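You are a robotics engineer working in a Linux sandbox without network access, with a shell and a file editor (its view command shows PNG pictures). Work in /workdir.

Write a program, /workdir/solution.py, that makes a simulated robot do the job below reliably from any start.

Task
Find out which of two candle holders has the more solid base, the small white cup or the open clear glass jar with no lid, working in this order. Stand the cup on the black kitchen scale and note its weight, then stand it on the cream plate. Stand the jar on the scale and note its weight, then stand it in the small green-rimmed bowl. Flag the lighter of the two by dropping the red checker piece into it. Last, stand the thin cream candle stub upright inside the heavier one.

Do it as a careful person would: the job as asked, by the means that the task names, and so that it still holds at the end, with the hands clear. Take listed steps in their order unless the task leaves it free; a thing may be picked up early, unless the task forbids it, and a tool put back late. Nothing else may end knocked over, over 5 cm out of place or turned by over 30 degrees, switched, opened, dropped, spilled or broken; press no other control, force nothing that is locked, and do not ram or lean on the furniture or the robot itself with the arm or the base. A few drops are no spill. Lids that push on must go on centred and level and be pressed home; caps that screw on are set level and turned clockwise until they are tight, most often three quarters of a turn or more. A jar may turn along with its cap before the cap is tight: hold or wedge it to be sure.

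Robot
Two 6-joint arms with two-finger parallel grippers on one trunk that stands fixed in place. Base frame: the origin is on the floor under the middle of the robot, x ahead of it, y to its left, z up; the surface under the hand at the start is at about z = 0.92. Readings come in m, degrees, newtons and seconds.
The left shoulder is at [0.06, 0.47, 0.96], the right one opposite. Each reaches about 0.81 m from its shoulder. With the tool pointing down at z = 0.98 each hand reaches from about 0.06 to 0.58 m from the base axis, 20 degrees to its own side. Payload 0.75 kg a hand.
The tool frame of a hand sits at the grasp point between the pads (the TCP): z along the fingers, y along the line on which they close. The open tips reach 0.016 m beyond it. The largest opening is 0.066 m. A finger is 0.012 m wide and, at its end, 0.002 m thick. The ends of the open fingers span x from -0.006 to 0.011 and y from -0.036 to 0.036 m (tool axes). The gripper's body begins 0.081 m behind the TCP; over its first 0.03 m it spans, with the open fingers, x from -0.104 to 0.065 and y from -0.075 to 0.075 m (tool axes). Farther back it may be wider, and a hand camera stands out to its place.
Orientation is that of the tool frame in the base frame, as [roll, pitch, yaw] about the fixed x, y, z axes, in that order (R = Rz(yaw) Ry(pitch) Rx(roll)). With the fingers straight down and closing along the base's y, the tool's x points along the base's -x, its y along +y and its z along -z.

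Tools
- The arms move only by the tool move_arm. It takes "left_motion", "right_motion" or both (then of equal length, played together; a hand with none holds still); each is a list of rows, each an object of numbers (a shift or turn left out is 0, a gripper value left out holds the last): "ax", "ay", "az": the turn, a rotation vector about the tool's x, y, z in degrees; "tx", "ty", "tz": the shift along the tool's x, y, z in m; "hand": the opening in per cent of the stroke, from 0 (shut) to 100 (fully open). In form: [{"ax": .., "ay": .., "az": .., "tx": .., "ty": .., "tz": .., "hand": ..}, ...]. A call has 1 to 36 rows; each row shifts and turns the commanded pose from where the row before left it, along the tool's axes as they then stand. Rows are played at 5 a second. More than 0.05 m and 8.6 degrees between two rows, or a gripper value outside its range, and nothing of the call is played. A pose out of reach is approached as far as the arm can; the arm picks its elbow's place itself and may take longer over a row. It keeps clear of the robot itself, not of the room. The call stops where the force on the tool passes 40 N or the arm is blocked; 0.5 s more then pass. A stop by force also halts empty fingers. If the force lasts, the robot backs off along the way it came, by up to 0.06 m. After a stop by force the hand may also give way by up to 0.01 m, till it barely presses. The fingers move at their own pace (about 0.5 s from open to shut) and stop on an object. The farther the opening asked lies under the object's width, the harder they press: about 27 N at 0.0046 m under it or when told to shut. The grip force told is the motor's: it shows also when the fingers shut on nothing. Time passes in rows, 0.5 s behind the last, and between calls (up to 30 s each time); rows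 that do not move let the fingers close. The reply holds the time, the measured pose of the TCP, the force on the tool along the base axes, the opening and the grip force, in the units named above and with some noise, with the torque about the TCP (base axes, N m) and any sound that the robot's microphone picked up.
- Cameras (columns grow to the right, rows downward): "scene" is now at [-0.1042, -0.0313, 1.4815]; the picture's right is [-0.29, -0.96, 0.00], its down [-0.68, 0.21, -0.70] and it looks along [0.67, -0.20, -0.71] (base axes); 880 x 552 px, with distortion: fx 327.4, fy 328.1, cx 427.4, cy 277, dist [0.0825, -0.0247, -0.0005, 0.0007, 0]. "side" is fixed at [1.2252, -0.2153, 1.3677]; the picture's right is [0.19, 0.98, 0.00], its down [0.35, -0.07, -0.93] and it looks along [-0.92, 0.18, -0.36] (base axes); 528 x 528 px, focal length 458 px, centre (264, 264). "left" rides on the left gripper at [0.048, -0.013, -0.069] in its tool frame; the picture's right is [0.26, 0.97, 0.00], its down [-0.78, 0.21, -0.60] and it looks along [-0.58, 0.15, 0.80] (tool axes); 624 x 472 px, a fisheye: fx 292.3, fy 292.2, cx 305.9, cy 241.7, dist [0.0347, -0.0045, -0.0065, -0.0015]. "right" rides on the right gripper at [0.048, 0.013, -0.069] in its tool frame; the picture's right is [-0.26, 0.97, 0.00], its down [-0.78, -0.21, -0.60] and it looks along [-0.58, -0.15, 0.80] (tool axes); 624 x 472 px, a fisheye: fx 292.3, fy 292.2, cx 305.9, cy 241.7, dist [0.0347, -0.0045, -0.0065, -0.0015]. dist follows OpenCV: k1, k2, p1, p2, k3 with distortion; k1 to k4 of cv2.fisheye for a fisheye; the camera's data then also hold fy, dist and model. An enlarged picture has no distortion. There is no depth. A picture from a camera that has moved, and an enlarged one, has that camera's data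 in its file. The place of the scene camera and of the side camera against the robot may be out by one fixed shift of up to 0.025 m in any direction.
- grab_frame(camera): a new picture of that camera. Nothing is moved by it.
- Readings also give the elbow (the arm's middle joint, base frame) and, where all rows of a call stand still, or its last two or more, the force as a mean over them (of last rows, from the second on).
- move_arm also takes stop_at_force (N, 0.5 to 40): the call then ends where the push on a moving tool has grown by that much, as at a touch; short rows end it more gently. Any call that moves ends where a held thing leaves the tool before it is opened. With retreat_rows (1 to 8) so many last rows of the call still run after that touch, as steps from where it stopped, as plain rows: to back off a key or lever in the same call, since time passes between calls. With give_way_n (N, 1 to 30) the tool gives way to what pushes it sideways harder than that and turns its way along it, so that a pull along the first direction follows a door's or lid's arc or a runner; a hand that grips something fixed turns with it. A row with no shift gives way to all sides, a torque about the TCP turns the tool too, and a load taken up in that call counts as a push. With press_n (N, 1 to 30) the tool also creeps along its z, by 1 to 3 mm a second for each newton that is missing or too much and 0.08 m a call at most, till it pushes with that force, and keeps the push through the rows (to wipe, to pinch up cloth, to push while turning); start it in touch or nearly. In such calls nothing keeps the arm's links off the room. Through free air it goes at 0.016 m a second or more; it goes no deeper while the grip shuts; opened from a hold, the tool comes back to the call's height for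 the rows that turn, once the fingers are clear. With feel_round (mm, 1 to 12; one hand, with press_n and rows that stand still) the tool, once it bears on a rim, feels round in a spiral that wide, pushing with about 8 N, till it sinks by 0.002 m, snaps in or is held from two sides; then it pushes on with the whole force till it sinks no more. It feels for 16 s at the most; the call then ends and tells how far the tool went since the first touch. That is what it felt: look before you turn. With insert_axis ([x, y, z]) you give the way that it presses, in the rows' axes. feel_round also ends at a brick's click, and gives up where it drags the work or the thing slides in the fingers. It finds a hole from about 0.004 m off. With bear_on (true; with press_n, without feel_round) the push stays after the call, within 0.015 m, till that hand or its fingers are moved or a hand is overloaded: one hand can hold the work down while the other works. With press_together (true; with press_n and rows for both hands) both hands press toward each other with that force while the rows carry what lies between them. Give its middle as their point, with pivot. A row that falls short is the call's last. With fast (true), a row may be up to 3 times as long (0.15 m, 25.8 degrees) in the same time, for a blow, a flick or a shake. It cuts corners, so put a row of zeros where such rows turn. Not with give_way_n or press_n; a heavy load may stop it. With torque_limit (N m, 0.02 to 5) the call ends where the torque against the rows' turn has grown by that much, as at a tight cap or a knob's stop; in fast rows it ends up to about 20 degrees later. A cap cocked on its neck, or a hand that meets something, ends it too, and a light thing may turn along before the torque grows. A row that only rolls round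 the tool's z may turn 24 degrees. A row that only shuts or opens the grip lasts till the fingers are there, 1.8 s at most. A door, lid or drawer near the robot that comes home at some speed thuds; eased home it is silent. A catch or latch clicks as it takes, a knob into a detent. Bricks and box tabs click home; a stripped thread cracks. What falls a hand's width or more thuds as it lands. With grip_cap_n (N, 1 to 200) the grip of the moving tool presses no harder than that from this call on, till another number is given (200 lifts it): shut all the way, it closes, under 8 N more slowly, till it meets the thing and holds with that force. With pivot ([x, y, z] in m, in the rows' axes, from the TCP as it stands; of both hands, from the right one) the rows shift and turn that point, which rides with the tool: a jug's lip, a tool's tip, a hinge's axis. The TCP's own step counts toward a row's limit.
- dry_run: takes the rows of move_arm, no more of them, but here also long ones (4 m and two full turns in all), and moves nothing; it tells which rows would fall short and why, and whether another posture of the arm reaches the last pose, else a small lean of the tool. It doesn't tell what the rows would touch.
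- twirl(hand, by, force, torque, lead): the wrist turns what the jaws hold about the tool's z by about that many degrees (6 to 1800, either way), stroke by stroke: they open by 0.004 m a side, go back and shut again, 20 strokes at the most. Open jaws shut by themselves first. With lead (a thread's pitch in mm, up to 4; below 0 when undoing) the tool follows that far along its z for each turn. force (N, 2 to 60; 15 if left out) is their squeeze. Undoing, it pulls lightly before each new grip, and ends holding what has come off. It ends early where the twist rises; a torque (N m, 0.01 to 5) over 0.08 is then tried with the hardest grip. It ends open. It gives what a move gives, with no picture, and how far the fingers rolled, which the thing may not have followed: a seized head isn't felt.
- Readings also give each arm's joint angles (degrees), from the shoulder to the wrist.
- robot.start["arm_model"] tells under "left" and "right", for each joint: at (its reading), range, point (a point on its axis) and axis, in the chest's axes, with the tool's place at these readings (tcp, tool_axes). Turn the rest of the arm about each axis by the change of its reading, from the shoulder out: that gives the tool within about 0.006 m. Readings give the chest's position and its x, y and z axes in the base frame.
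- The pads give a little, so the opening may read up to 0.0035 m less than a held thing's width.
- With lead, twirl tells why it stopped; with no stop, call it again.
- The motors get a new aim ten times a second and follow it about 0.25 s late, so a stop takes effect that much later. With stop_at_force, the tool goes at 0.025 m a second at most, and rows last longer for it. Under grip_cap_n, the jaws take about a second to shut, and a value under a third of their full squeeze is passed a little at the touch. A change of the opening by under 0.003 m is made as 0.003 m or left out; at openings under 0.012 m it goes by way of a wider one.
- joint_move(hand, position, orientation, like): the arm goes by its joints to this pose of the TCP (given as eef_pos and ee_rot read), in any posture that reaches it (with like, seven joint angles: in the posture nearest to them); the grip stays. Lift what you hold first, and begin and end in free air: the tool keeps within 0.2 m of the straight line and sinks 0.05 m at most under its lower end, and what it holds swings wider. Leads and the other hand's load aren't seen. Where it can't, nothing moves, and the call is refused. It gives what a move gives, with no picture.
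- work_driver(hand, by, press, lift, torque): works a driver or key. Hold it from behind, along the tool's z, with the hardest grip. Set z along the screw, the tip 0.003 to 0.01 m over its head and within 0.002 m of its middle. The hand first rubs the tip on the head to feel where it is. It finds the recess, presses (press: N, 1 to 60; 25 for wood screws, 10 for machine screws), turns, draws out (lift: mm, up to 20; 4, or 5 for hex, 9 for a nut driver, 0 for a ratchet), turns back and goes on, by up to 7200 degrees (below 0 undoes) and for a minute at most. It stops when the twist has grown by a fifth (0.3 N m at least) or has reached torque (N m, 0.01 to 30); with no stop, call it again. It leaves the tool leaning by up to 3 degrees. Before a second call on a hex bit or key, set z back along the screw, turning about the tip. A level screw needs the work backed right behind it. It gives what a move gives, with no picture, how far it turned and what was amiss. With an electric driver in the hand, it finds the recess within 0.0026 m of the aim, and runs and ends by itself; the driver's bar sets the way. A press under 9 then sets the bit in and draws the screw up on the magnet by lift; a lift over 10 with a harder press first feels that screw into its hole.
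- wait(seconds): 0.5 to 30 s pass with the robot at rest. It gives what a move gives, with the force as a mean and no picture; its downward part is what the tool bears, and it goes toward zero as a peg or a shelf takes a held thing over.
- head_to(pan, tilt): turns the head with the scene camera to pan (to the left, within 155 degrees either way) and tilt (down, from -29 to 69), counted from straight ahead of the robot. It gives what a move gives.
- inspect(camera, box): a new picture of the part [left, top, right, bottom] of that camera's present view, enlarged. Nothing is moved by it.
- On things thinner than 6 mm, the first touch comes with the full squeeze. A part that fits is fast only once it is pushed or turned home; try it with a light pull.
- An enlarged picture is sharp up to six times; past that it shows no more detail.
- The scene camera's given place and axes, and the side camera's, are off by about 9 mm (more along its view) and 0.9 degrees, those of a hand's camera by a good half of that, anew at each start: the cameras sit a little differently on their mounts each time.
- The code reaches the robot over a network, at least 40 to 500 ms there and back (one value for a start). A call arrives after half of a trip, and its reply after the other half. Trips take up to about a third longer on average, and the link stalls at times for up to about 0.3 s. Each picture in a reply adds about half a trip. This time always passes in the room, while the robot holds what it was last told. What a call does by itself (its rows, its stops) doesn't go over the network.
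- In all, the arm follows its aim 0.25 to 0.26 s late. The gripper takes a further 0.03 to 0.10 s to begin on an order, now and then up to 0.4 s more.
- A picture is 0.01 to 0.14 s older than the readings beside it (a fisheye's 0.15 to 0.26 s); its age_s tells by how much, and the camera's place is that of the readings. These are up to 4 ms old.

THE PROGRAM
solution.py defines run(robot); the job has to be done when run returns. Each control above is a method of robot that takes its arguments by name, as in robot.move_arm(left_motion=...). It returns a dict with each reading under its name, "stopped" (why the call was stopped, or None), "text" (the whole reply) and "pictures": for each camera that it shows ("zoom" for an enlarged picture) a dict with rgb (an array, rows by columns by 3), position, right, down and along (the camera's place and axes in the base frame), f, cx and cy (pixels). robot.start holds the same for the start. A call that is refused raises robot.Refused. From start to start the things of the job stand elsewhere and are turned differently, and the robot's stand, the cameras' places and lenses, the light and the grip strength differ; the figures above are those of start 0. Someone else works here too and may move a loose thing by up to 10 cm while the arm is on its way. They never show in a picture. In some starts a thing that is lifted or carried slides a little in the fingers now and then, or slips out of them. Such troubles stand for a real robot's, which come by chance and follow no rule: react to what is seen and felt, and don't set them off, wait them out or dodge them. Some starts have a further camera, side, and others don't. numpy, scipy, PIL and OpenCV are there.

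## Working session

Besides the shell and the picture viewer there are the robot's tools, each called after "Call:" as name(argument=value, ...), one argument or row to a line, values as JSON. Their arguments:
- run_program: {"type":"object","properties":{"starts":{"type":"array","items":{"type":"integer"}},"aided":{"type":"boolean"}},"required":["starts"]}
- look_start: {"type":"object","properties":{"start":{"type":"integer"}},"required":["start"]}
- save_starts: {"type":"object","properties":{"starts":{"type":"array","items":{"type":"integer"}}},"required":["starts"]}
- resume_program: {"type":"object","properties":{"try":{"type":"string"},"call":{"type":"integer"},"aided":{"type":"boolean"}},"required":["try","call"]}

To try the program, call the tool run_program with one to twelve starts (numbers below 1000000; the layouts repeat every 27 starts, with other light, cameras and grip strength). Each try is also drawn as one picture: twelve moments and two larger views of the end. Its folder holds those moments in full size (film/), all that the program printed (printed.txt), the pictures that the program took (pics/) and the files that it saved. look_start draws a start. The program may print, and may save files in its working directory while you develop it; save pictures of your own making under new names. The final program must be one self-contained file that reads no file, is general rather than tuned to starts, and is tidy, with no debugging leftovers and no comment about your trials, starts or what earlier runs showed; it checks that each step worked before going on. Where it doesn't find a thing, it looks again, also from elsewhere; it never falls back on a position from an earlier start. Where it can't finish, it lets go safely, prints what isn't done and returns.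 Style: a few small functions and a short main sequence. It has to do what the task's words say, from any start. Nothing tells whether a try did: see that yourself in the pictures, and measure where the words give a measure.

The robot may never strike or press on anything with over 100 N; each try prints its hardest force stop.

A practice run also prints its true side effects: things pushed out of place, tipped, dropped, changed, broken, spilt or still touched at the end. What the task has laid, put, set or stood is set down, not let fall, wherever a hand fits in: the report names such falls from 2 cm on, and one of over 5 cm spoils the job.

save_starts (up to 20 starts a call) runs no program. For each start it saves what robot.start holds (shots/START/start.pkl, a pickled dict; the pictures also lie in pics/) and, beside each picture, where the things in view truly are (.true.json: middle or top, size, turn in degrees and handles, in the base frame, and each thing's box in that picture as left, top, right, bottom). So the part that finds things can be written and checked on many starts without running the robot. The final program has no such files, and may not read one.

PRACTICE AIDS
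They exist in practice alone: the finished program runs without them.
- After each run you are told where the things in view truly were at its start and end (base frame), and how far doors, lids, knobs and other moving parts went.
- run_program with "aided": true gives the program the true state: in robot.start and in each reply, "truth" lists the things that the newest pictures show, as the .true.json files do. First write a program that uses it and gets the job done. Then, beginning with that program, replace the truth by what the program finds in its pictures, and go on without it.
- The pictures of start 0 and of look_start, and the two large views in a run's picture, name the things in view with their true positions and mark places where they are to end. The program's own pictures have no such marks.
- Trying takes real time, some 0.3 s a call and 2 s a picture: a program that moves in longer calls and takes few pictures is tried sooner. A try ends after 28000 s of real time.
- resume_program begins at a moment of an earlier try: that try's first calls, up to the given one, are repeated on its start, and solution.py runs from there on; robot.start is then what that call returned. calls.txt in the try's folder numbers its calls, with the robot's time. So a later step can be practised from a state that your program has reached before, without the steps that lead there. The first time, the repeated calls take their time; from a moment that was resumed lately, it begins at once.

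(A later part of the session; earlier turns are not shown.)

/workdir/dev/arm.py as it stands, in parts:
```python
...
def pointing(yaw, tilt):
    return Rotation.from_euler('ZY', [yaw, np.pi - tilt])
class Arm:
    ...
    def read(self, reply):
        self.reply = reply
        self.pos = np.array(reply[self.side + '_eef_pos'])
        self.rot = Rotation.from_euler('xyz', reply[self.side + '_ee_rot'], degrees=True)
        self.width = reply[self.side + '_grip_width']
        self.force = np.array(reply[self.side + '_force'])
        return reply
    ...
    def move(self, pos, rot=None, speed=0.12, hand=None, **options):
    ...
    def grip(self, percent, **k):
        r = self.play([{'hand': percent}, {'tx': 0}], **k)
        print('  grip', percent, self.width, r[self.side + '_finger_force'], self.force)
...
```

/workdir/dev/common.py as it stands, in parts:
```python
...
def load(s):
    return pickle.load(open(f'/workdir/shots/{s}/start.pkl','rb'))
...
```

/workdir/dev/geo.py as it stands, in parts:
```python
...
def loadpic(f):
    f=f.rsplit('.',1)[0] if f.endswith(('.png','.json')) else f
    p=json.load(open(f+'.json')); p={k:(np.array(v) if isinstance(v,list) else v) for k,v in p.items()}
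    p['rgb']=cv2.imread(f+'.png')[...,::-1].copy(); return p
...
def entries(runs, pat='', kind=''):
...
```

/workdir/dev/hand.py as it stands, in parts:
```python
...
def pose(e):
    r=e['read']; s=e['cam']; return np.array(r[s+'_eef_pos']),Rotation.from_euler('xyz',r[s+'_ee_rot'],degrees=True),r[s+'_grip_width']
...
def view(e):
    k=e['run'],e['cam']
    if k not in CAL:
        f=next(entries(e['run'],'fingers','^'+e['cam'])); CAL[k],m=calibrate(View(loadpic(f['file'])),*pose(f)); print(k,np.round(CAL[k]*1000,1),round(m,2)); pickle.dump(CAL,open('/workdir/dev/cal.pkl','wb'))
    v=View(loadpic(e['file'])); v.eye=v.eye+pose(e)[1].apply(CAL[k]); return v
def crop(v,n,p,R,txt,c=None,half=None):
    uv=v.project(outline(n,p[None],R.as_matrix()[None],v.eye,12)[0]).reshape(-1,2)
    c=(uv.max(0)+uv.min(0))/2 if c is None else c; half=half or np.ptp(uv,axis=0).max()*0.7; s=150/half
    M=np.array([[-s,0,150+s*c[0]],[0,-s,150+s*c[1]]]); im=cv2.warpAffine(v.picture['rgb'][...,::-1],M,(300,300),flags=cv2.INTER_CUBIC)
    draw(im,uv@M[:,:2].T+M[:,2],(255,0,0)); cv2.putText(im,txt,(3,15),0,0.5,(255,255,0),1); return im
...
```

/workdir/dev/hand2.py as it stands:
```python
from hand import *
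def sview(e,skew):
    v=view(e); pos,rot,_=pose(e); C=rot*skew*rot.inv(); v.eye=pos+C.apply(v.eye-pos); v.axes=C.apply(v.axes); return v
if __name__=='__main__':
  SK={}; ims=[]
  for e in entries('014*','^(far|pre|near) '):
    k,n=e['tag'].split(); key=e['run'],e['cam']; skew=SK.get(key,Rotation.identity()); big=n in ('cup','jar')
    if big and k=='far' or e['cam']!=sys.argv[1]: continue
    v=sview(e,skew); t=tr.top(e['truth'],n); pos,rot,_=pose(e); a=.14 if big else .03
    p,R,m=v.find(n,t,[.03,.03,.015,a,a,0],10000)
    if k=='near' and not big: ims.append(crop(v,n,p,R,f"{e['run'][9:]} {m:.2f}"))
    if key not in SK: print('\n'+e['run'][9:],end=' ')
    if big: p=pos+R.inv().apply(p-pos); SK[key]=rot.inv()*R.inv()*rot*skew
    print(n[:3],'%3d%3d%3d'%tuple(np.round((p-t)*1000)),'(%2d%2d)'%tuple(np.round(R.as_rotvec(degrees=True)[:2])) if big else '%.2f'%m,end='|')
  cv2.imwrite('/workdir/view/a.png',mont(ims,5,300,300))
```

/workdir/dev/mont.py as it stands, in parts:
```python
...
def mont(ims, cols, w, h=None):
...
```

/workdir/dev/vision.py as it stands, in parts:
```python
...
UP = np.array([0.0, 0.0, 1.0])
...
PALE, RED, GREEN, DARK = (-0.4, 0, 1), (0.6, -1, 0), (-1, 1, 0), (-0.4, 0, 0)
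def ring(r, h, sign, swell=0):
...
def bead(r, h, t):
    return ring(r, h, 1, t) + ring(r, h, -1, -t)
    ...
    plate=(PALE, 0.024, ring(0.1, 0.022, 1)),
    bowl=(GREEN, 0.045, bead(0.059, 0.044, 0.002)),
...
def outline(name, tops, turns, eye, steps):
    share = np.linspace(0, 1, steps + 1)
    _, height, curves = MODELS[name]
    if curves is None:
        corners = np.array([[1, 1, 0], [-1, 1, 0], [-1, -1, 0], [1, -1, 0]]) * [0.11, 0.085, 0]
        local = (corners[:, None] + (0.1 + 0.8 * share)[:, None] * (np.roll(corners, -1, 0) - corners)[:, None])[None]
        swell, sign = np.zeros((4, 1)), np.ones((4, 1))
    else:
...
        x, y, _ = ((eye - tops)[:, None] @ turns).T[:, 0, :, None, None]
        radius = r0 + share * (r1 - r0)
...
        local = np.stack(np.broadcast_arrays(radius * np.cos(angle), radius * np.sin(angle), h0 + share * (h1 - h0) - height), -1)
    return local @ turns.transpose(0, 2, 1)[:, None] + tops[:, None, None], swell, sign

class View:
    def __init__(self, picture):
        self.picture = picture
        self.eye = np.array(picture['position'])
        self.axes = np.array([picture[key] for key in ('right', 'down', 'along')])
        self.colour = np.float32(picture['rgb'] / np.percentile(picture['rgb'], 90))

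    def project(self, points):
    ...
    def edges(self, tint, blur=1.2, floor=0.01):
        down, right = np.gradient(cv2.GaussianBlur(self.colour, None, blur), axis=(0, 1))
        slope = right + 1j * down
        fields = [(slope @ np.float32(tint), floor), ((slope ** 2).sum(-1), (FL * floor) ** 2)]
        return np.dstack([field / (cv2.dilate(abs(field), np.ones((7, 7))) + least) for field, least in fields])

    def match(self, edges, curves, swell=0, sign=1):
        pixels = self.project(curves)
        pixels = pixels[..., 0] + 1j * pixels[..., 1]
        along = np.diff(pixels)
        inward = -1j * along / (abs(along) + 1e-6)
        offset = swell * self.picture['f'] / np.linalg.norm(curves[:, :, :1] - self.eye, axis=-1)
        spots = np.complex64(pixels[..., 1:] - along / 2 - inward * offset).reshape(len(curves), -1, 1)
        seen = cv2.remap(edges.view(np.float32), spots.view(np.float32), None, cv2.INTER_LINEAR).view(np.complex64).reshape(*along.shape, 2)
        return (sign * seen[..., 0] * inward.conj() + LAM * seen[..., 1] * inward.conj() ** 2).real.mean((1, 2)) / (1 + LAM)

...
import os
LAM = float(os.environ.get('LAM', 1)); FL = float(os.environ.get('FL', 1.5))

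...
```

View /workdir/view/a.png

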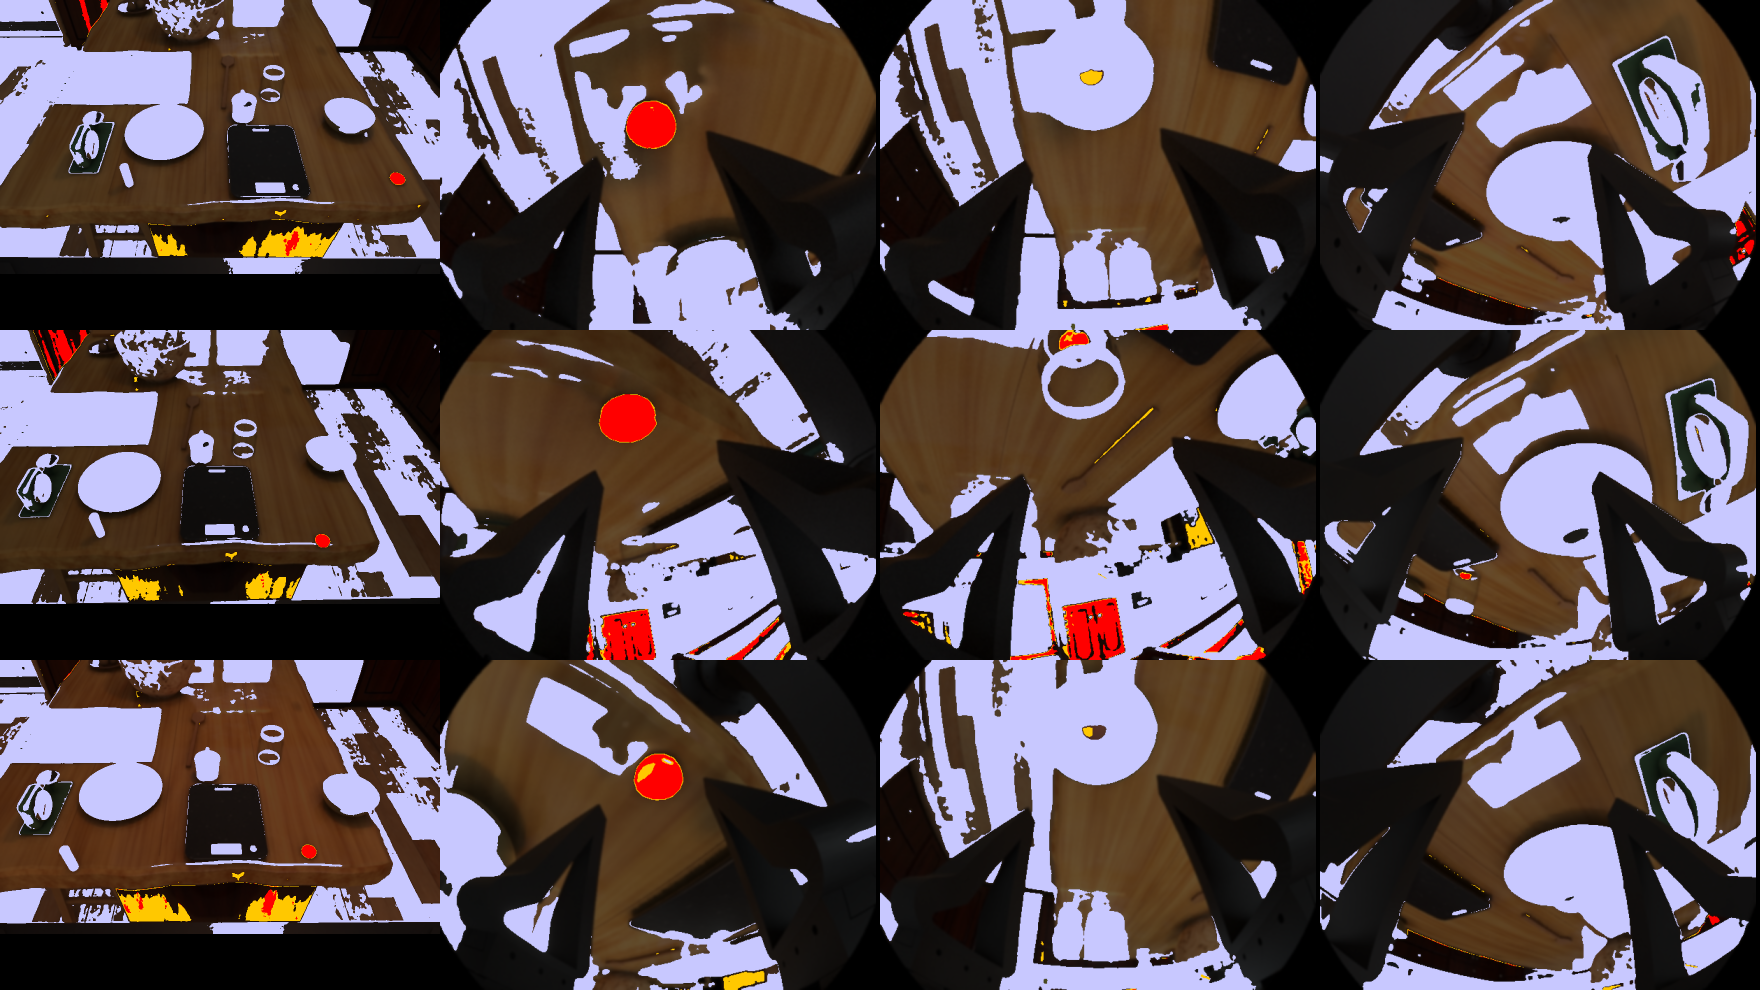

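```bash
cd /workdir; python3 - <<'E'
s=open('dev/vision.py').read()
s=s.replace("""        self.colour = np.float32(picture['rgb'] / np.percentile(picture['rgb'], 90))
""","""        rgb = np.float32(picture['rgb'])
        warmth = rgb[..., 1] - rgb[..., 2]
        wood = np.median(rgb[warmth >= np.percentile(warmth, 88)], axis=0)
        red, green, blue = cv2.split(cv2.GaussianBlur(rgb / wood, None, 1.0) + 0.05)
        self.colour = rgb / wood[0]
        self.redness = np.clip((0.92 - green / red) / 0.15, 0, 1)
        self.greyness = np.clip((blue / red - 1.15) / 0.35, 0, 1)
""")
s=s.replace("""        return np.dstack([field / (cv2""","""        gate = cv2.dilate(self.redness if tint == RED else self.greyness, np.ones((9, 9)))
        return np.dstack([gate * field / (cv2""")
open('dev/vision.py','w').write(s)
E
export OMP_NUM_THREADS=1 OPENBLAS_NUM_THREADS=1; LAM=0.6 python3 dev/t_scene.py 1 0.012 > /tmp/a.txt & LAM=0.6 python3 dev/t_scene.py 5 0.012 >/tmp/b.txt; wait; cat /tmp/a.txt /tmp/b.txt
```

```text
3   1   8  -5 65/36|pla   0 -1 80/21|cup   4  0 47/37|jar   7  0 32/16|bow   1  0 39/13|che   5  0 75/16|can   2 -1 52/17|5
0 -13  -5  15 66/35|pla  -1 -8 67/20|cup   0 -3 52/32|jar  -1 -2 26/17|bow   0  0 42/14|che   3  0 76/19|can   3 -7 50/19|5
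1 -19  -5 -12 71/37|pla  -2 -4 84/21|cup   2  0 55/34|jar   3  0 27/15|bow   3  2 43/14|che   6  0 72/17|can   1 -5 52/18|5
10 -25   0 -12 67/43|pla  -4  0 82/21|cup   0  2 55/37|jar   3  2 27/17|bow   5  1 42/14|che   7 -4 73/16|can   0  0 49/14|5
11  -3   1  16 67/41|pla   1 -9 71/21|cup   0 -3 46/29|jar   0 -1 28/17|bow   1  6 43/15|che   8  0 75/18|can   5-10 42/18|5
15   2   6   4 61/32|pla  -1 -2 74/22|cup   0  4 54/33|jar   2  7 31/15|bow   1  9 47/14|che   5  6 74/17|can   2 -1 49/18|5
18  -2  -5   8 64/34|pla  -1 -7 74/21|cup   1 -2 50/26|jar   2  0 29/18|bow   1  4 41/15|che   4  0 71/18|can   1 -3 50/17|5
2   0  -3  10 66/37|pla   0 -6 75/21|cup   1 -2 50/31|jar   2  0 31/18|bow   2  6 17/15|che   5  1 69/17|can   2 -5 50/18|5
6   2  17 -11 58/41|pla   1  2 64/23|cup   4  0 53/36|jar   2 -4 28/15|bow  -7 -1 41/14|che  -3  0 74/14|can   1  4 51/15|5
7 -19 -16  -8 70/43|pla   3 -1 79/20|cup   3 -5 54/36|jar   2 -5 38/16|bow   0 -1 45/14|che  -1 -1 75/16|can   5  3 59/16|5
8  -8 -12   8 64/35|pla  -1 -1 76/20|cup   4  0 50/34|jar   7  0 31/15|bow   4 -3 36/14|che   4 -1 71/12|can   0 -1 51/16|5
3  12   8 -12 67/36|pla  -4  1 81/23|cup  -2  2 39/30|jar   0  0 28/13|bow  -2 -2 39/15|che   0 -4 77/17|can  -3  0 52/17|5
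0 -13  -5  16 68/34|pla  -1 -8 68/21|cup   0 -7 45/31|jar   0 -1 32/16|bow  -1  0 44/14|che   3  0 76/19|can   3 -8 51/18|5
1 -19  -5 -11 69/42|pla  -2 -5 83/21|cup   0 -4 49/34|jar   3 -1 32/16|bow   3  2 42/14|che   6  0 72/18|can   1 -5 51/19|5
10 -23   0 -14 77/43|pla  -4  1 81/20|cup   0  2 51/36|jar   5  2 27/15|bow   5  0 38/13|che   7 -5 73/15|can   0  1 49/13|5
11  -3   1  16 62/39|pla   0 -9 68/21|cup   0 -8 41/35|jar   2 -2 36/16|bow   0  5 43/14|che   8  0 75/18|can   6-10 44/19|5
15   3   6   2 57/33|pla  -1 -2 76/22|cup  -1 -1 45/37|jar   1  1 34/17|bow   2  7 47/13|che   5  5 74/17|can   2 -1 52/18|5
18  -2  -4   8 69/31|pla  -1 -8 76/20|cup   0 -7 46/34|jar   1  0 29/13|bow   1  3 51/14|che   4  0 74/17|can   1 -3 50/17|5
2   0  -3  10 67/33|pla   0 -6 74/21|cup   1 -6 44/35|jar   1  0 33/17|bow   2  6 16/15|che   5  1 71/18|can   3 -4 55/18|5
6  -6  16  -5 62/42|pla   6  0 75/21|cup   9  0 46/32|jar   2 -1 30/14|bow  -3  1 46/12|che   1  0 73/13|can   6  1 52/13|5
7 -33 -12   6 46/42|pla   3-11 64/21|cup   5-11 50/36|jar   2 -3 38/14|bow  -1  2 47/15|che   3  3 76/17|can   9 -5 59/16|5
8  -9 -12  10 64/30|pla  -2 -2 76/20|cup   0 -1 45/33|jar   3  0 32/15|bow   2  0 38/16|che   4 -1 70/13|can   0 -2 51/16|5
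```

```bash
cd /workdir; python3 - <<'E'
s=open('dev/vision.py').read()
s=s.replace("""        return np.dstack([gate * field / (cv2.dilate(abs(field), np.ones((7, 7))) + least) for field, least in fields])
""","""        sharp = np.dstack([gate * field / (cv2.dilate(abs(field), np.ones((7, 7))) + least) for field, least in fields]).view(np.float32)
        return 0.75 * (sharp + cv2.GaussianBlur(sharp, None, 4))
""").replace("cv2.remap(edges.view(np.float32)","cv2.remap(edges")
s=s.replace("""        swell, sign = np.zeros((4, 1))""","""        local = local - 0.016 * UP * (((eye - tops) @ np.array([[0, -1, 0, 1], [1, 0, -1, 0], [0, 0, 0, 0]])) > [0.085, 0.11, 0.085, 0.11])[..., None, None]
        swell, sign = np.zeros((4, 1))""")
s=s.replace("bowl=(GREEN, 0.045, bead(0.059, 0.044, 0.002))","bowl=((0.1, 0, 0.8), 0.045, ring(0.057, 0.045, 1) + ring(0.061, 0.044, 0))").replace("'LAM', 1","'LAM', 0.6")
open('dev/vision.py','w').write(s)
E
export OMP_NUM_THREADS=1 OPENBLAS_NUM_THREADS=1; python3 dev/t_scene.py 1 0.01 > /tmp/a.txt & python3 dev/hand3.py | grep -A1 'over\|after ca\|after ch' | grep -v '^--' >/tmp/b.txt; wait; cat /tmp/a.txt /tmp/b.txt
```

```text
3  11   8 -12 75/37|pla  -2  1 81/25|cup   4  0 49/37|jar   7 -2 32/17|bow   0 -1 42/19|che   1 -4 78/19|can  -2  0 52/14|6
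0 -13  -6  14 66/39|pla   0 -7 79/25|cup   1 -3 54/32|jar   0 -3 27/18|bow   0  0 44/17|che   4  0 78/18|can   3 -7 50/22|6
1  -5  -8 -24 74/36|pla  -3  2 85/25|cup   5  1 57/35|jar   7 -1 28/17|bow   2 -2 40/16|che   0 -2 74/18|can  -2  3 51/22|6
10 -24   0 -14 69/38|pla  -3  1 83/23|cup   1  2 57/38|jar   4  2 29/18|bow   5  1 43/17|che   7 -5 74/17|can   0  1 49/16|6
11  31 -12 -12 66/34|pla  -1  6 72/28|cup   6  1 51/32|jar   8 -1 31/18|bow   2 -5 36/14|che  -2 -2 76/20|can  -1  8 46/21|6
15  24   8 -15 76/40|pla  -3  2 73/24|cup   8  1 55/35|jar   8 -4 31/15|bow  -1 -2 37/19|che  -1 -3 77/18|can  -5  0 51/16|6
18  16  -8  -6 74/42|pla  -3  1 76/24|cup   4  0 53/34|jar   4 -3 32/19|bow  -1 -2 35/15|che   0 -1 78/19|can   0  1 51/21|6
2  18  -7  -4 72/42|pla  -2  2 77/24|cup   4  0 54/35|jar   5 -1 33/19|bow   0 -2 35/14|che  -2 -1 72/19|can  -2  2 55/21|6
6   0  16 -10 68/41|pla   3  2 77/25|cup   5  0 55/36|jar   2 -3 29/18|bow  -6  0 44/16|che  -1  0 76/16|can   2  3 52/14|6
7 -15 -16 -11 71/37|pla   1  0 82/19|cup   3 -5 55/35|jar   2 -6 36/17|bow  -2 -2 39/16|che  -3 -2 77/15|can   3  4 57/15|6
8  -1 -13   3 71/41|pla  -3  1 76/21|cup   3  1 52/33|jar   8 -1 31/17|bow   2 -3 37/16|che   1 -3 75/16|can  -2  2 50/16|6
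held cup over scale 
   0:1,-2,-4 36/28 | 1:2,-1,-3 32/27 | 10:3,2,-6 32/24 | 11:-9,2,-2 30/27 | 15:3,-8,-2 22/19 | 18:4,-4,-5 33/24 | 2:1,-2,-3 35/28 | 6:-2,1,-2 37/29 | 7:1,2,-3 35/25 | 8:-2,-2,-3 31/23 | 
held cup over plate 
   0:-2,2,-3 42/23 | 1:0,-1,-2 39/22 | 10:-3,-1,-3 41/21 | 11:-1,-3,-3 38/21 | 15:3,5,-3 34/21 | 18:-5,0,-3 46/22 | 2:-5,-1,-3 45/13 | 6:-6,-1,-6 50/19 | 7:-7,-8,-5 48/22 | 8:-3,-3,-4 42/18 | 
held jar over scale 
   0:0,1,-3 52/30 | 1:3,0,-5 51/32 | 11:-6,3,-2 43/30 | 15:2,0,-3 48/28 | 2:1,1,-4 46/28 | 6:0,2,-2 47/28 | 7:-1,3,-5 43/30 | 8:3,0,-5 49/28 | 
held jar over bowl 
   0:-1,-1,0 50/20 | 1:0,-2,2 44/15 | 11:0,0,1 44/14 | 15:-3,0,1 47/17 | 18:-1,-4,1 39/15 | 2:-2,-1,1 46/16 | 6:0,-1,-2 48/18 | 7:2,-4,3 41/14 | 8:-2,0,0 46/17 | 
held checker over jar 
   0:-1,-1,0 31/13 | 1:2,-5,2 27/14 | 10:0,1,0 32/6 | 11:5,-2,0 29/14 | 15:-1,1,1 32/15 | 18:0,-5,1 33/15 | 2:1,-2,0 28/13 | 6:3,-2,-5 33/15 | 7:5,-6,0 30/16 | 8:0,1,0 30/16 | 
after checker on jar 
   0:1,-1,-4 42/0 | 1:3,-5,-2 52/4 | 10:-1,0,0 31/0 | 11:6,-3,-5 69/1 | 15:2,1,-6 25/6 | 18:3,-6,-6 31/3 | 2:4,-2,-6 32/0 | 6:3,-2,-6 26/6 | 7:8,-7,-6 48/5 | 8:2,1,-6 25/4 | 
held candle over cup 
   0:-1,1,2 58/17 | 1:-1,-2,8 61/19 | 10:-2,-1,4 61/23 | 11:-1,6,0 50/17 | 15:-3,4,1 57/21 | 18:-6,0,3 49/22 | 2:-11,-7,5 55/18 | 6:-6,-3,2 58/17 | 7:-5,-10,5 58/21 | 8:-2,-4,3 63/21 | 
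after candle on cup 
   0:-1,0,3 39/18 | 1:0,-3,4 43/20 | 10:-3,-1,6 41/21 | 11:-2,5,2 43/30 | 15:5,-2,-6 44/18 | 18:-6,0,5 38/28 | 2:-12,-7,6 40/17 | 6:-4,-3,0 39/24 | 7:-6,-10,5 43/19 | 8:-2,-4,3 46/24 | 
```

```bash
cd /workdir; cat > dev/t_disp.py <<'E'
from hand import *
ims=[]
for e in entries('013*,014*','display'):
    v=View(loadpic(e['file'])); c=tr.top(e['truth'],'scale')-[0.086,0,0]
    a,b=np.mgrid[-.04:.04:.0004,-.07:.07:.0004]; P=c-np.stack([a,b,0*a],-1)
    ims.append(cv2.remap(v.picture['rgb'][...,::-1],np.float32(v.project(P)),None,cv2.INTER_LINEAR))
cv2.imwrite('view/a.png',mont(ims,5,350,200))
E
python3 dev/t_disp.py; python3 -c "
import PIL; from PIL import ImageFont; print(PIL.__version__, ImageFont.load_default(40).getname()); import cv2; print(cv2.__version__)"
```

```text
12.3.0 ('Aileron', 'Regular')
4.12.0
```

View /workdir/view/a.png

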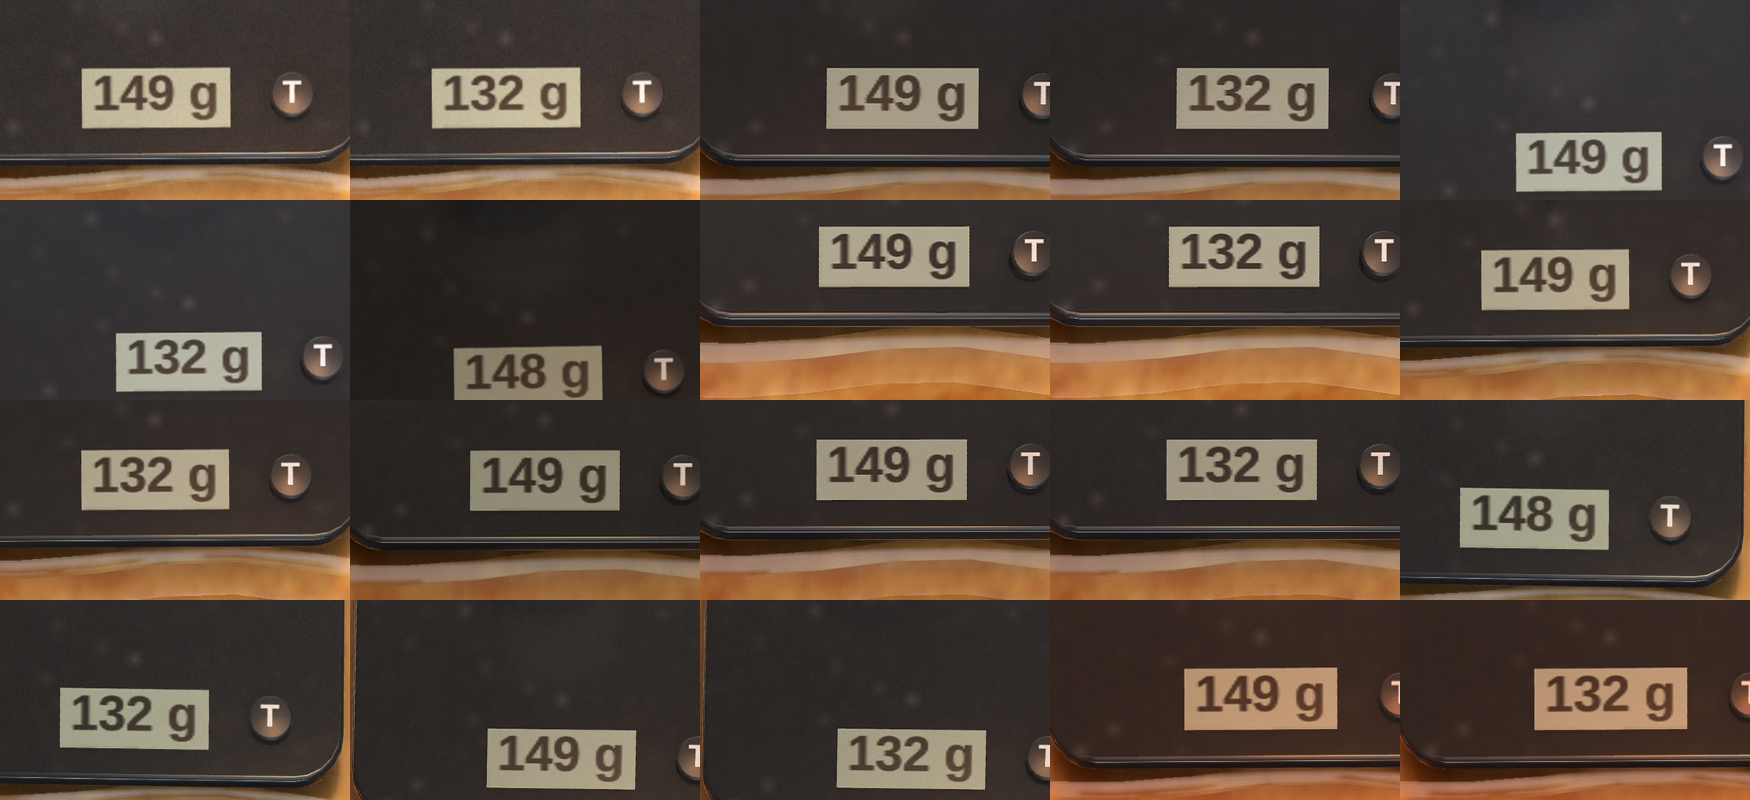

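```bash
cd /workdir; fc-list 2>/dev/null | head -5; ls /usr/share/fonts/* 2>/dev/null | head; cat > dev/t_disp.py <<'E'
from hand import *
from scipy import ndimage
import collections
G=collections.defaultdict(list)
for e in entries('013*,014*','display'):
    v=View(loadpic(e['file'])); c=tr.top(e['truth'],'scale')-[0.1,0,0]
    a,b=np.mgrid[-.04:.04:.0002,-.055:.055:.0002]; P=c-np.stack([a,b,0*a],-1)
    g=cv2.remap(v.picture['rgb'][...,2],np.float32(v.project(P)),None,cv2.INTER_LINEAR)
    lit=cv2.threshold(cv2.GaussianBlur(g,None,1.5),0,1,cv2.THRESH_OTSU)[1]>0
    ink=ndimage.binary_fill_holes(lit)&~lit; L,_=ndimage.label(ink)
    boxes=sorted((s for s in ndimage.find_objects(L) if ink[s].shape[0]>50),key=lambda s:s[1].start)
    txt='132' if 'jar' in e['tag'] else '148' if e['run'][9:] in('10','6') else '149'
    if len(boxes)!=4: print(e['run'],len(boxes)); continue
    for ch,s in zip(txt+'g',boxes): G[ch].append(ink[s])
pickle.dump(dict(G),open('dev/glyphs.pkl','wb'))
M={c:np.mean([cv2.resize(np.float32(g),(7,9),interpolation=cv2.INTER_AREA) for g in G[c]],0) for c in sorted(G)}
for i in range(9): print(' '.join(''.join('.+#'[int(x*2.99)] for x in M[c][i]) for c in M))
print({c:G[c][0].shape for c in G})
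E
python3 dev/t_disp.py
```

```text
014_start11 1
014_start11 1
..##+.. .+###+. .+###+. ...+##. .+###+. .+###+. .###+##
####+.. +##+### +##+##+ ...###. +##.+#+ ###+##+ ##+.+##
+.+#+.. ++...## ++...## ..####. ##...## ##...## ##...##
..+#+.. ....+## ....##. .+#.##. .##+##. ##...## ##...##
..+#+.. ...+##. ..+##+. .#+.##. .#####. +##+### ##...##
..+#+.. ..##+.. ....+#+ ##..##. +#+..## .+##+## +######
..+#+.. .##+... ++...## ####### ##...## .....## ..+..##
..###.. ###+++. ###+### ....##. +#+.+## +#++##. .#+.+#+
####### ####### .+###+. ....##. .+###+. .+###+. .+###+.
{'1': (69, 47), '4': (68, 53), '9': (70, 47), 'g': (73, 50), '3': (70, 48), '2': (69, 47), '8': (68, 50)}
```

```bash
cd /workdir
cat dev/vision.py | sed -n 1,95p
```

```text
import cv2
import numpy as np
from scipy.spatial.transform import Rotation
UP = np.array([0.0, 0.0, 1.0])
RNG = np.random.default_rng(0)
PALE, RED, GREEN, DARK = (-0.4, 0, 1), (0.6, -1, 0), (-1, 1, 0), (-0.4, 0, 0)

def ring(r, h, sign, swell=0):
    return [('half', r, h, r, h, swell, sign), ('rest', r, h, r, h, swell, sign)]
def bead(r, h, t):
    return ring(r, h, 1, t) + ring(r, h, -1, -t)
def drum(r0, h0, r1, h1):
    return [('near', r0, h0, r0, h0, 0, 1), ('right', r0, h0, r1, h1, 0, 1), ('far', r1, h1, r1, h1, 0, 1), ('left', r1, h1, r0, h0, 0, 1)]
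MODELS = dict(
    cup=(PALE, 0.058, drum(0.0297, 0, 0.0312, 0.058) + ring(0.0272, 0.058, -1)),
    jar=(PALE, 0.089, bead(0.028, 0.0875, 0.0014) + bead(0.028, 0.0823, 0.0014) + bead(0.028, 0.0775, 0.0014) + bead(0.0285, 0.002, 0.0014)),
    plate=(PALE, 0.024, ring(0.1, 0.022, 1)),
    bowl=((0.1, 0, 0.8), 0.045, ring(0.057, 0.045, 1) + ring(0.061, 0.044, 0)),
    checker=(RED, 0.009, drum(0.0147, 0.001, 0.0147, 0.0075)[::2]),
    candle=(PALE, 0.063, drum(0.009, 0, 0.009, 0.0625) + [('near', 0.0088, 0.063, 0.0088, 0.063, 0, 0)] + [('right', 0, 0.063, 0, 0.069, 0.0007 * s, -s) for s in (1, -1)]),
    scale=(DARK, 0.018, None))
SWEEPS = dict(near=(-1, 1, 0, 0), far=(1, -1, 0, 2), right=(1, 1, 0, 0), left=(-1, -1, 0, 0), half=(0,0,0,1), rest=(0,0,1,2))

def outline(name, tops, turns, eye, steps):
    share = np.linspace(0, 1, steps + 1)
    _, height, curves = MODELS[name]
    if curves is None:
        corners = np.array([[1, 1, 0], [-1, 1, 0], [-1, -1, 0], [1, -1, 0]]) * [0.11, 0.085, 0]
        local = (corners[:, None] + (0.1 + 0.8 * share)[:, None] * (np.roll(corners, -1, 0) - corners)[:, None])[None]
        local = local - 0.016 * UP * (((eye - tops) @ np.array([[0, -1, 0, 1], [1, 0, -1, 0], [0, 0, 0, 0]])) > [0.085, 0.11, 0.085, 0.11])[..., None, None]
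        swell, sign = np.zeros((4, 1)), np.ones((4, 1))
    else:
        first, last, lap0, lap1, r0, h0, r1, h1, swell, sign = np.array([SWEEPS[c[0]] + c[1:] for c in curves]).T[..., None]
        x, y, _ = ((eye - tops)[:, None] @ turns).T[:, 0, :, None, None]
        radius = r0 + share * (r1 - r0)
        graze = np.arccos(np.minimum(radius / np.hypot(x, y), 0.6))
        angle = np.float32(np.arctan2(y, x) + graze * (first + share * (last - first)) + np.pi * (lap0 + share * (lap1 - lap0)))
        local = np.stack(np.broadcast_arrays(radius * np.cos(angle), radius * np.sin(angle), h0 + share * (h1 - h0) - height), -1)
    return local @ turns.transpose(0, 2, 1)[:, None] + tops[:, None, None], swell, sign

class View:
    def __init__(self, picture):
        self.picture = picture
        self.eye = np.array(picture['position'])
        self.axes = np.array([picture[key] for key in ('right', 'down', 'along')])
        rgb = np.float32(picture['rgb'])
        warmth = rgb[..., 1] - rgb[..., 2]
        wood = np.median(rgb[warmth >= np.percentile(warmth, 88)], axis=0)
        red, green, blue = cv2.split(cv2.GaussianBlur(rgb / wood, None, 1.0) + 0.05)
        self.colour = rgb / wood[0]
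        self.redness = np.clip((0.92 - green / red) / 0.15, 0, 1)
        self.greyness = np.clip((blue / red - 1.15) / 0.35, 0, 1)

    def project(self, points):
        lens = self.picture
        x, y, z = np.tensordot(np.float32(self.axes), np.float32(points - self.eye), (1, -1))
        off = np.hypot(x, y) + 1e-9
        fisheye = lens.get('model') == 'fisheye'
        slope = np.arctan2(off, z) if fisheye else off / np.maximum(z, 1e-3)
        terms = [1, *lens.get('dist', [])[:4 if fisheye else 2]]
        gain = slope * np.polyval(np.float32(terms[::-1]), slope ** 2) / off
        return np.stack([lens['cx'] + lens['f'] * gain * x, lens['cy'] + lens.get('fy', lens['f']) * gain * y], -1)

    def edges(self, tint, blur=1.2, floor=0.01):
        down, right = np.gradient(cv2.GaussianBlur(self.colour, None, blur), axis=(0, 1))
        slope = right + 1j * down
        fields = [(slope @ np.float32(tint), floor), ((slope ** 2).sum(-1), (FL * floor) ** 2)]
        gate = cv2.dilate(self.redness if tint == RED else self.greyness, np.ones((9, 9)))
        sharp = np.dstack([gate * field / (cv2.dilate(abs(field), np.ones((7, 7))) + least) for field, least in fields]).view(np.float32)
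        return 0.75 * (sharp + cv2.GaussianBlur(sharp, None, 4))

    def match(self, edges, curves, swell=0, sign=1):
        pixels = self.project(curves)
        pixels = pixels[..., 0] + 1j * pixels[..., 1]
        along = np.diff(pixels)
        inward = -1j * along / (abs(along) + 1e-6)
        offset = swell * self.picture['f'] / np.linalg.norm(curves[:, :, :1] - self.eye, axis=-1)
        spots = np.complex64(pixels[..., 1:] - along / 2 - inward * offset).reshape(len(curves), -1, 1)
        seen = cv2.remap(edges, spots.view(np.float32), None, cv2.INTER_LINEAR).view(np.complex64).reshape(*along.shape, 2)
        return (sign * seen[..., 0] * inward.conj() + LAM * seen[..., 1] * inward.conj() ** 2).real.mean((1, 2)) / (1 + LAM)

    def find(self, name, top, spread, tries=6000, turn=Rotation.identity(), blur=1.2, floor=0.01, ban=None):
        edges = self.edges(MODELS[name][0], blur, floor)
        def score(x):
            s = self.match(edges, *outline(name, top + x[:, :3], (Rotation.from_rotvec(x[:, 3:]) * turn).as_matrix(), self.eye, 12))
            if ban is not None:
                d = (ban - self.eye) / np.linalg.norm(ban - self.eye); s = s * (np.linalg.norm(np.cross(top + x[:, :3] - self.eye, d), axis=1) > 0.03)
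            return s
        x, mark = search(score, np.array(spread), tries)
        return top + x[:3], Rotation.from_rotvec(x[3:]) * turn, mark
import os
LAM = float(os.environ.get('LAM', 0.6)); FL = float(os.environ.get('FL', 1.5))

def search(score, spread, tries=6000, rounds=80, size=120):
    pool = RNG.uniform(-1, 1, (tries, len(spread))) * spread
```

```bash
cd /workdir; cat > dev/t_ocr.py <<'E'
import numpy as np, cv2, pickle
from PIL import Image, ImageDraw, ImageFont
GLYPHS = '''
.+###+. ..##+.. .+###+. .+###+. ...+##. +#####+ .+###+. ####### .+###+. .+###+. .###+##
+##+##+ ####+.. +##+### +##+##+ ...###. +#++++. +##++#+ +++++## +##.+#+ ###+##+ ##+.+##
##+..## +.+#+.. ++...## ++...## ..####. +#+.... ##..... ....##. ##...## ##...## ##...##
##...## ..+#+.. ....+## ....##. .+#.##. +#####+ ##+##+. ...+#+. .##+##. ##...## ##...##
##...## ..+#+.. ...+##. ..+##+. .#+.##. +#+.+## ###+##+ ...##.. .#####. +##+### ##...##
##...## ..+#+.. ..##+.. ....+#+ ##..##. .....## ##...## ..##+.. +#+..## .+##+## +######
##+..## ..+#+.. .##+... ++...## ####### ++...## ##...## ..##... ##...## .....## ..+..##
+##+##+ ..###.. ###+++. ###+### ....##. ###+##+ +##+### .+##... +#+.+## +#++##. .#+.+#+
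.+###+. ####### ####### .+###+. ....##. .+###+. .+###+. .+#+... .+###+. .+###+. .+###+.'''
T=np.array([['.+#'.index(c) for c in w] for w in GLYPHS.split()]).reshape(9,11,7).swapaxes(0,1)/2
def rd(g):
    d=((T-cv2.resize(np.float32(g),(7,9),interpolation=cv2.INTER_AREA))**2).mean((1,2)); return '0123456789g'[d.argmin()],np.sort(d)[:2]
for c,gs in pickle.load(open('dev/glyphs.pkl','rb')).items():
    r=[rd(g) for g in gs]; print(c,''.join(x[0] for x in r),'%.3f %.3f'%(max(x[1][0] for x in r),min(x[1][1] for x in r)))
for c in '0123456789':
    im=Image.new('L',(150,150)); ImageDraw.Draw(im).text((20,10),c,255,ImageFont.load_default(100),stroke_width=3); a=np.array(im.crop(im.getbbox()))>127; x=rd(a); print(c,x[0],np.round(x[1],3),end=' | ')
E
python3 dev/t_ocr.py
```

```text
1 111111111111111111 0.018 0.241
4 4444444444 0.026 0.342
9 99999999 0.019 0.089
g gggggggggggggggggg 0.019 0.078
3 33333333 0.021 0.120
2 22222222 0.017 0.170
8 88 0.024 0.093
0 0 [0.014 0.139] | 1 3 [0.254 0.292] | 2 2 [0.044 0.194] | 3 3 [0.04 0.1 ] | 4 4 [0.048 0.343] | 5 5 [0.034 0.057] | 6 6 [0.055 0.09 ] | 7 7 [0.027 0.236] | 8 8 [0.036 0.085] | 9 9 [0.057 0.096] | 
```

```bash
cd /workdir; cat > /tmp/p.py <<'E'
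def run(robot):
    print(robot.start['arm_model']['right']['range'], robot.start['arm_model']['left']['range'])
    a = Arm(robot, 'right')
    def snap():
        p = robot.start['pictures']['side']; d = a.pos - a.rot.apply(UP) * 0.08 - p['position']
        u, v = p['cx'] + p['f'] * (d @ p['right']) / (d @ p['along']), p['cy'] + p['f'] * (d @ p['down']) / (d @ p['along'])
        h = 0.15 * p['f'] / (d @ p['along']); u, v = np.clip([u, v], h, 527 - h)
        robot.inspect(camera='side', box=[int(u - h), int(v - h), int(u + h), int(v + h)])
    a.move(np.array([0.42, -0.25, 1.17]), pointing(np.radians(90), 0)); snap()
    a.move(np.array([0.42, -0.25, 1.17]), pointing(np.radians(175), 0.0)); snap()
    a.grip(30); snap()
E
cat dev/arm.py /tmp/p.py dev/rec.py > solution.py
```

```text
(no output)
```

Call:
run_program(
  starts=[0],
)

```text
start 0: the program ran to its end; ended at 11 s after 6 calls; force stops 0; side effects: none; picture: runs/015_start0/film.png
truly, at the start (base frame, m): espresso cup middle [0.549, -0.08, 0.949], turned 0.0 degrees; kitchen scale pan top [0.388, -0.12, 0.938], turned -90.0 degrees; side plate middle [0.461, 0.125, 0.932], turned 99.0 degrees; mason jar middle [0.622, -0.167, 0.964], turned 14.0 degrees; pudding basin middle [0.496, -0.347, 0.943], turned 59.0 degrees; checker middle [0.318, -0.41, 0.924], turned -27.0 degrees; candle stub middle [0.306, 0.188, 0.952], turned 101.0 degrees; kitchen scale tare button middle [0.284, -0.175, 0.939], slid to -0.0 (shut 0.0, open 0.002); kitchen scale middle [0.37, -0.12, 0.929], turned -90.0 degrees; egg scale middle [0.42, 0.3, 0.962], turned 0.0 degrees; egg scale pan middle [0.468, 0.3, 0.967], slid to 0.0001 (shut 0.0, open 0.006)
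truly, at the end (base frame, m): espresso cup middle [0.549, -0.08, 0.949], turned 0.0 degrees; kitchen scale pan top [0.388, -0.12, 0.938], turned -90.0 degrees; side plate middle [0.461, 0.125, 0.932], turned 99.0 degrees; mason jar middle [0.622, -0.167, 0.964], turned 14.0 degrees; pudding basin middle [0.496, -0.347, 0.943], turned 59.0 degrees; checker middle [0.318, -0.41, 0.924], turned -27.0 degrees; candle stub middle [0.306, 0.188, 0.952], turned 101.0 degrees; kitchen scale middle [0.37, -0.12, 0.929], turned -90.0 degrees; kitchen scale tare button middle [0.284, -0.175, 0.939], slid to -0.0 (shut 0.0, open 0.002); egg scale middle [0.42, 0.3, 0.962], turned 0.0 degrees; egg scale pan middle [0.468, 0.3, 0.967], slid to 0.0001 (shut 0.0, open 0.006); wooden paddle middle [0.7, -0.04, 0.925], turned -5.0 degrees
truly, parts that move: kitchen scale tare button slides from 0 (shut) to 2 (open) mm: -0 at the start, -0 to -0 on the way, -0 at the end; egg scale pan slides from 0 (shut) to 6 (open) mm: 0.1 at the start, 0.1 to 0.1 on the way, 0.1 at the end
[[-175.0, 175.0], [-104.0, 70.0], [0.0, 0.0], [2.0, 178.0], [-175.0, 175.0], [-105.0, 126.0], [-175.0, 175.0]] [[-175.0, 175.0], [-104.0, 70.0], [0.0, 0.0], [2.0, 178.0], [-175.0, 175.0], [-105.0, 126.0], [-175.0, 175.0]]
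  mv r 4.8 d [150. -21. -27.] err [-0.6  0.2 -2.4] 0.4 F [-22.3 -12.3 -19.8] w 0.0661 0.2
  mv r 9.6 d [ 1. -0.  2.] err [ 1.6 -0.3 -0.5] 0.2 F [-5.7 -3.2 -4. ] w 0.0661 0.1
  grip 30 0.0203 0.0 [-15.3  -9.2 -16.8]
```

```bash
cd /workdir; cat > dev/t_shape.py <<'E'
from hand import *
ims=[]
for i,e in enumerate(entries('015*')):
    v=View(loadpic(e['file'])); e['cam']='right'; pos,rot,w=pose(e)
    b,a=np.mgrid[-.22:.04:.0004,-.13:.13:.0004]; P=np.stack([a,0*a,b] if i==0 else [0*a,a,b],-1)
    im=cv2.remap(v.picture['rgb'][...,::-1],np.float32(v.project(P@rot.as_matrix().T+pos)),None,cv2.INTER_LINEAR); im=(255*(im/255)**0.55).astype(np.uint8)
    for x in range(-120,130,20):
        for z in range(-200,40,20): cv2.circle(im,(int((x+130)*2.5),int((z+220)*2.5)),3 if x==0 or z==0 else 1,(0,255,0),-1)
    ims.append(im)
cv2.imwrite('view/a.png',np.hstack(ims))
E
python3 dev/t_shape.py
```

```text
(no output)
```

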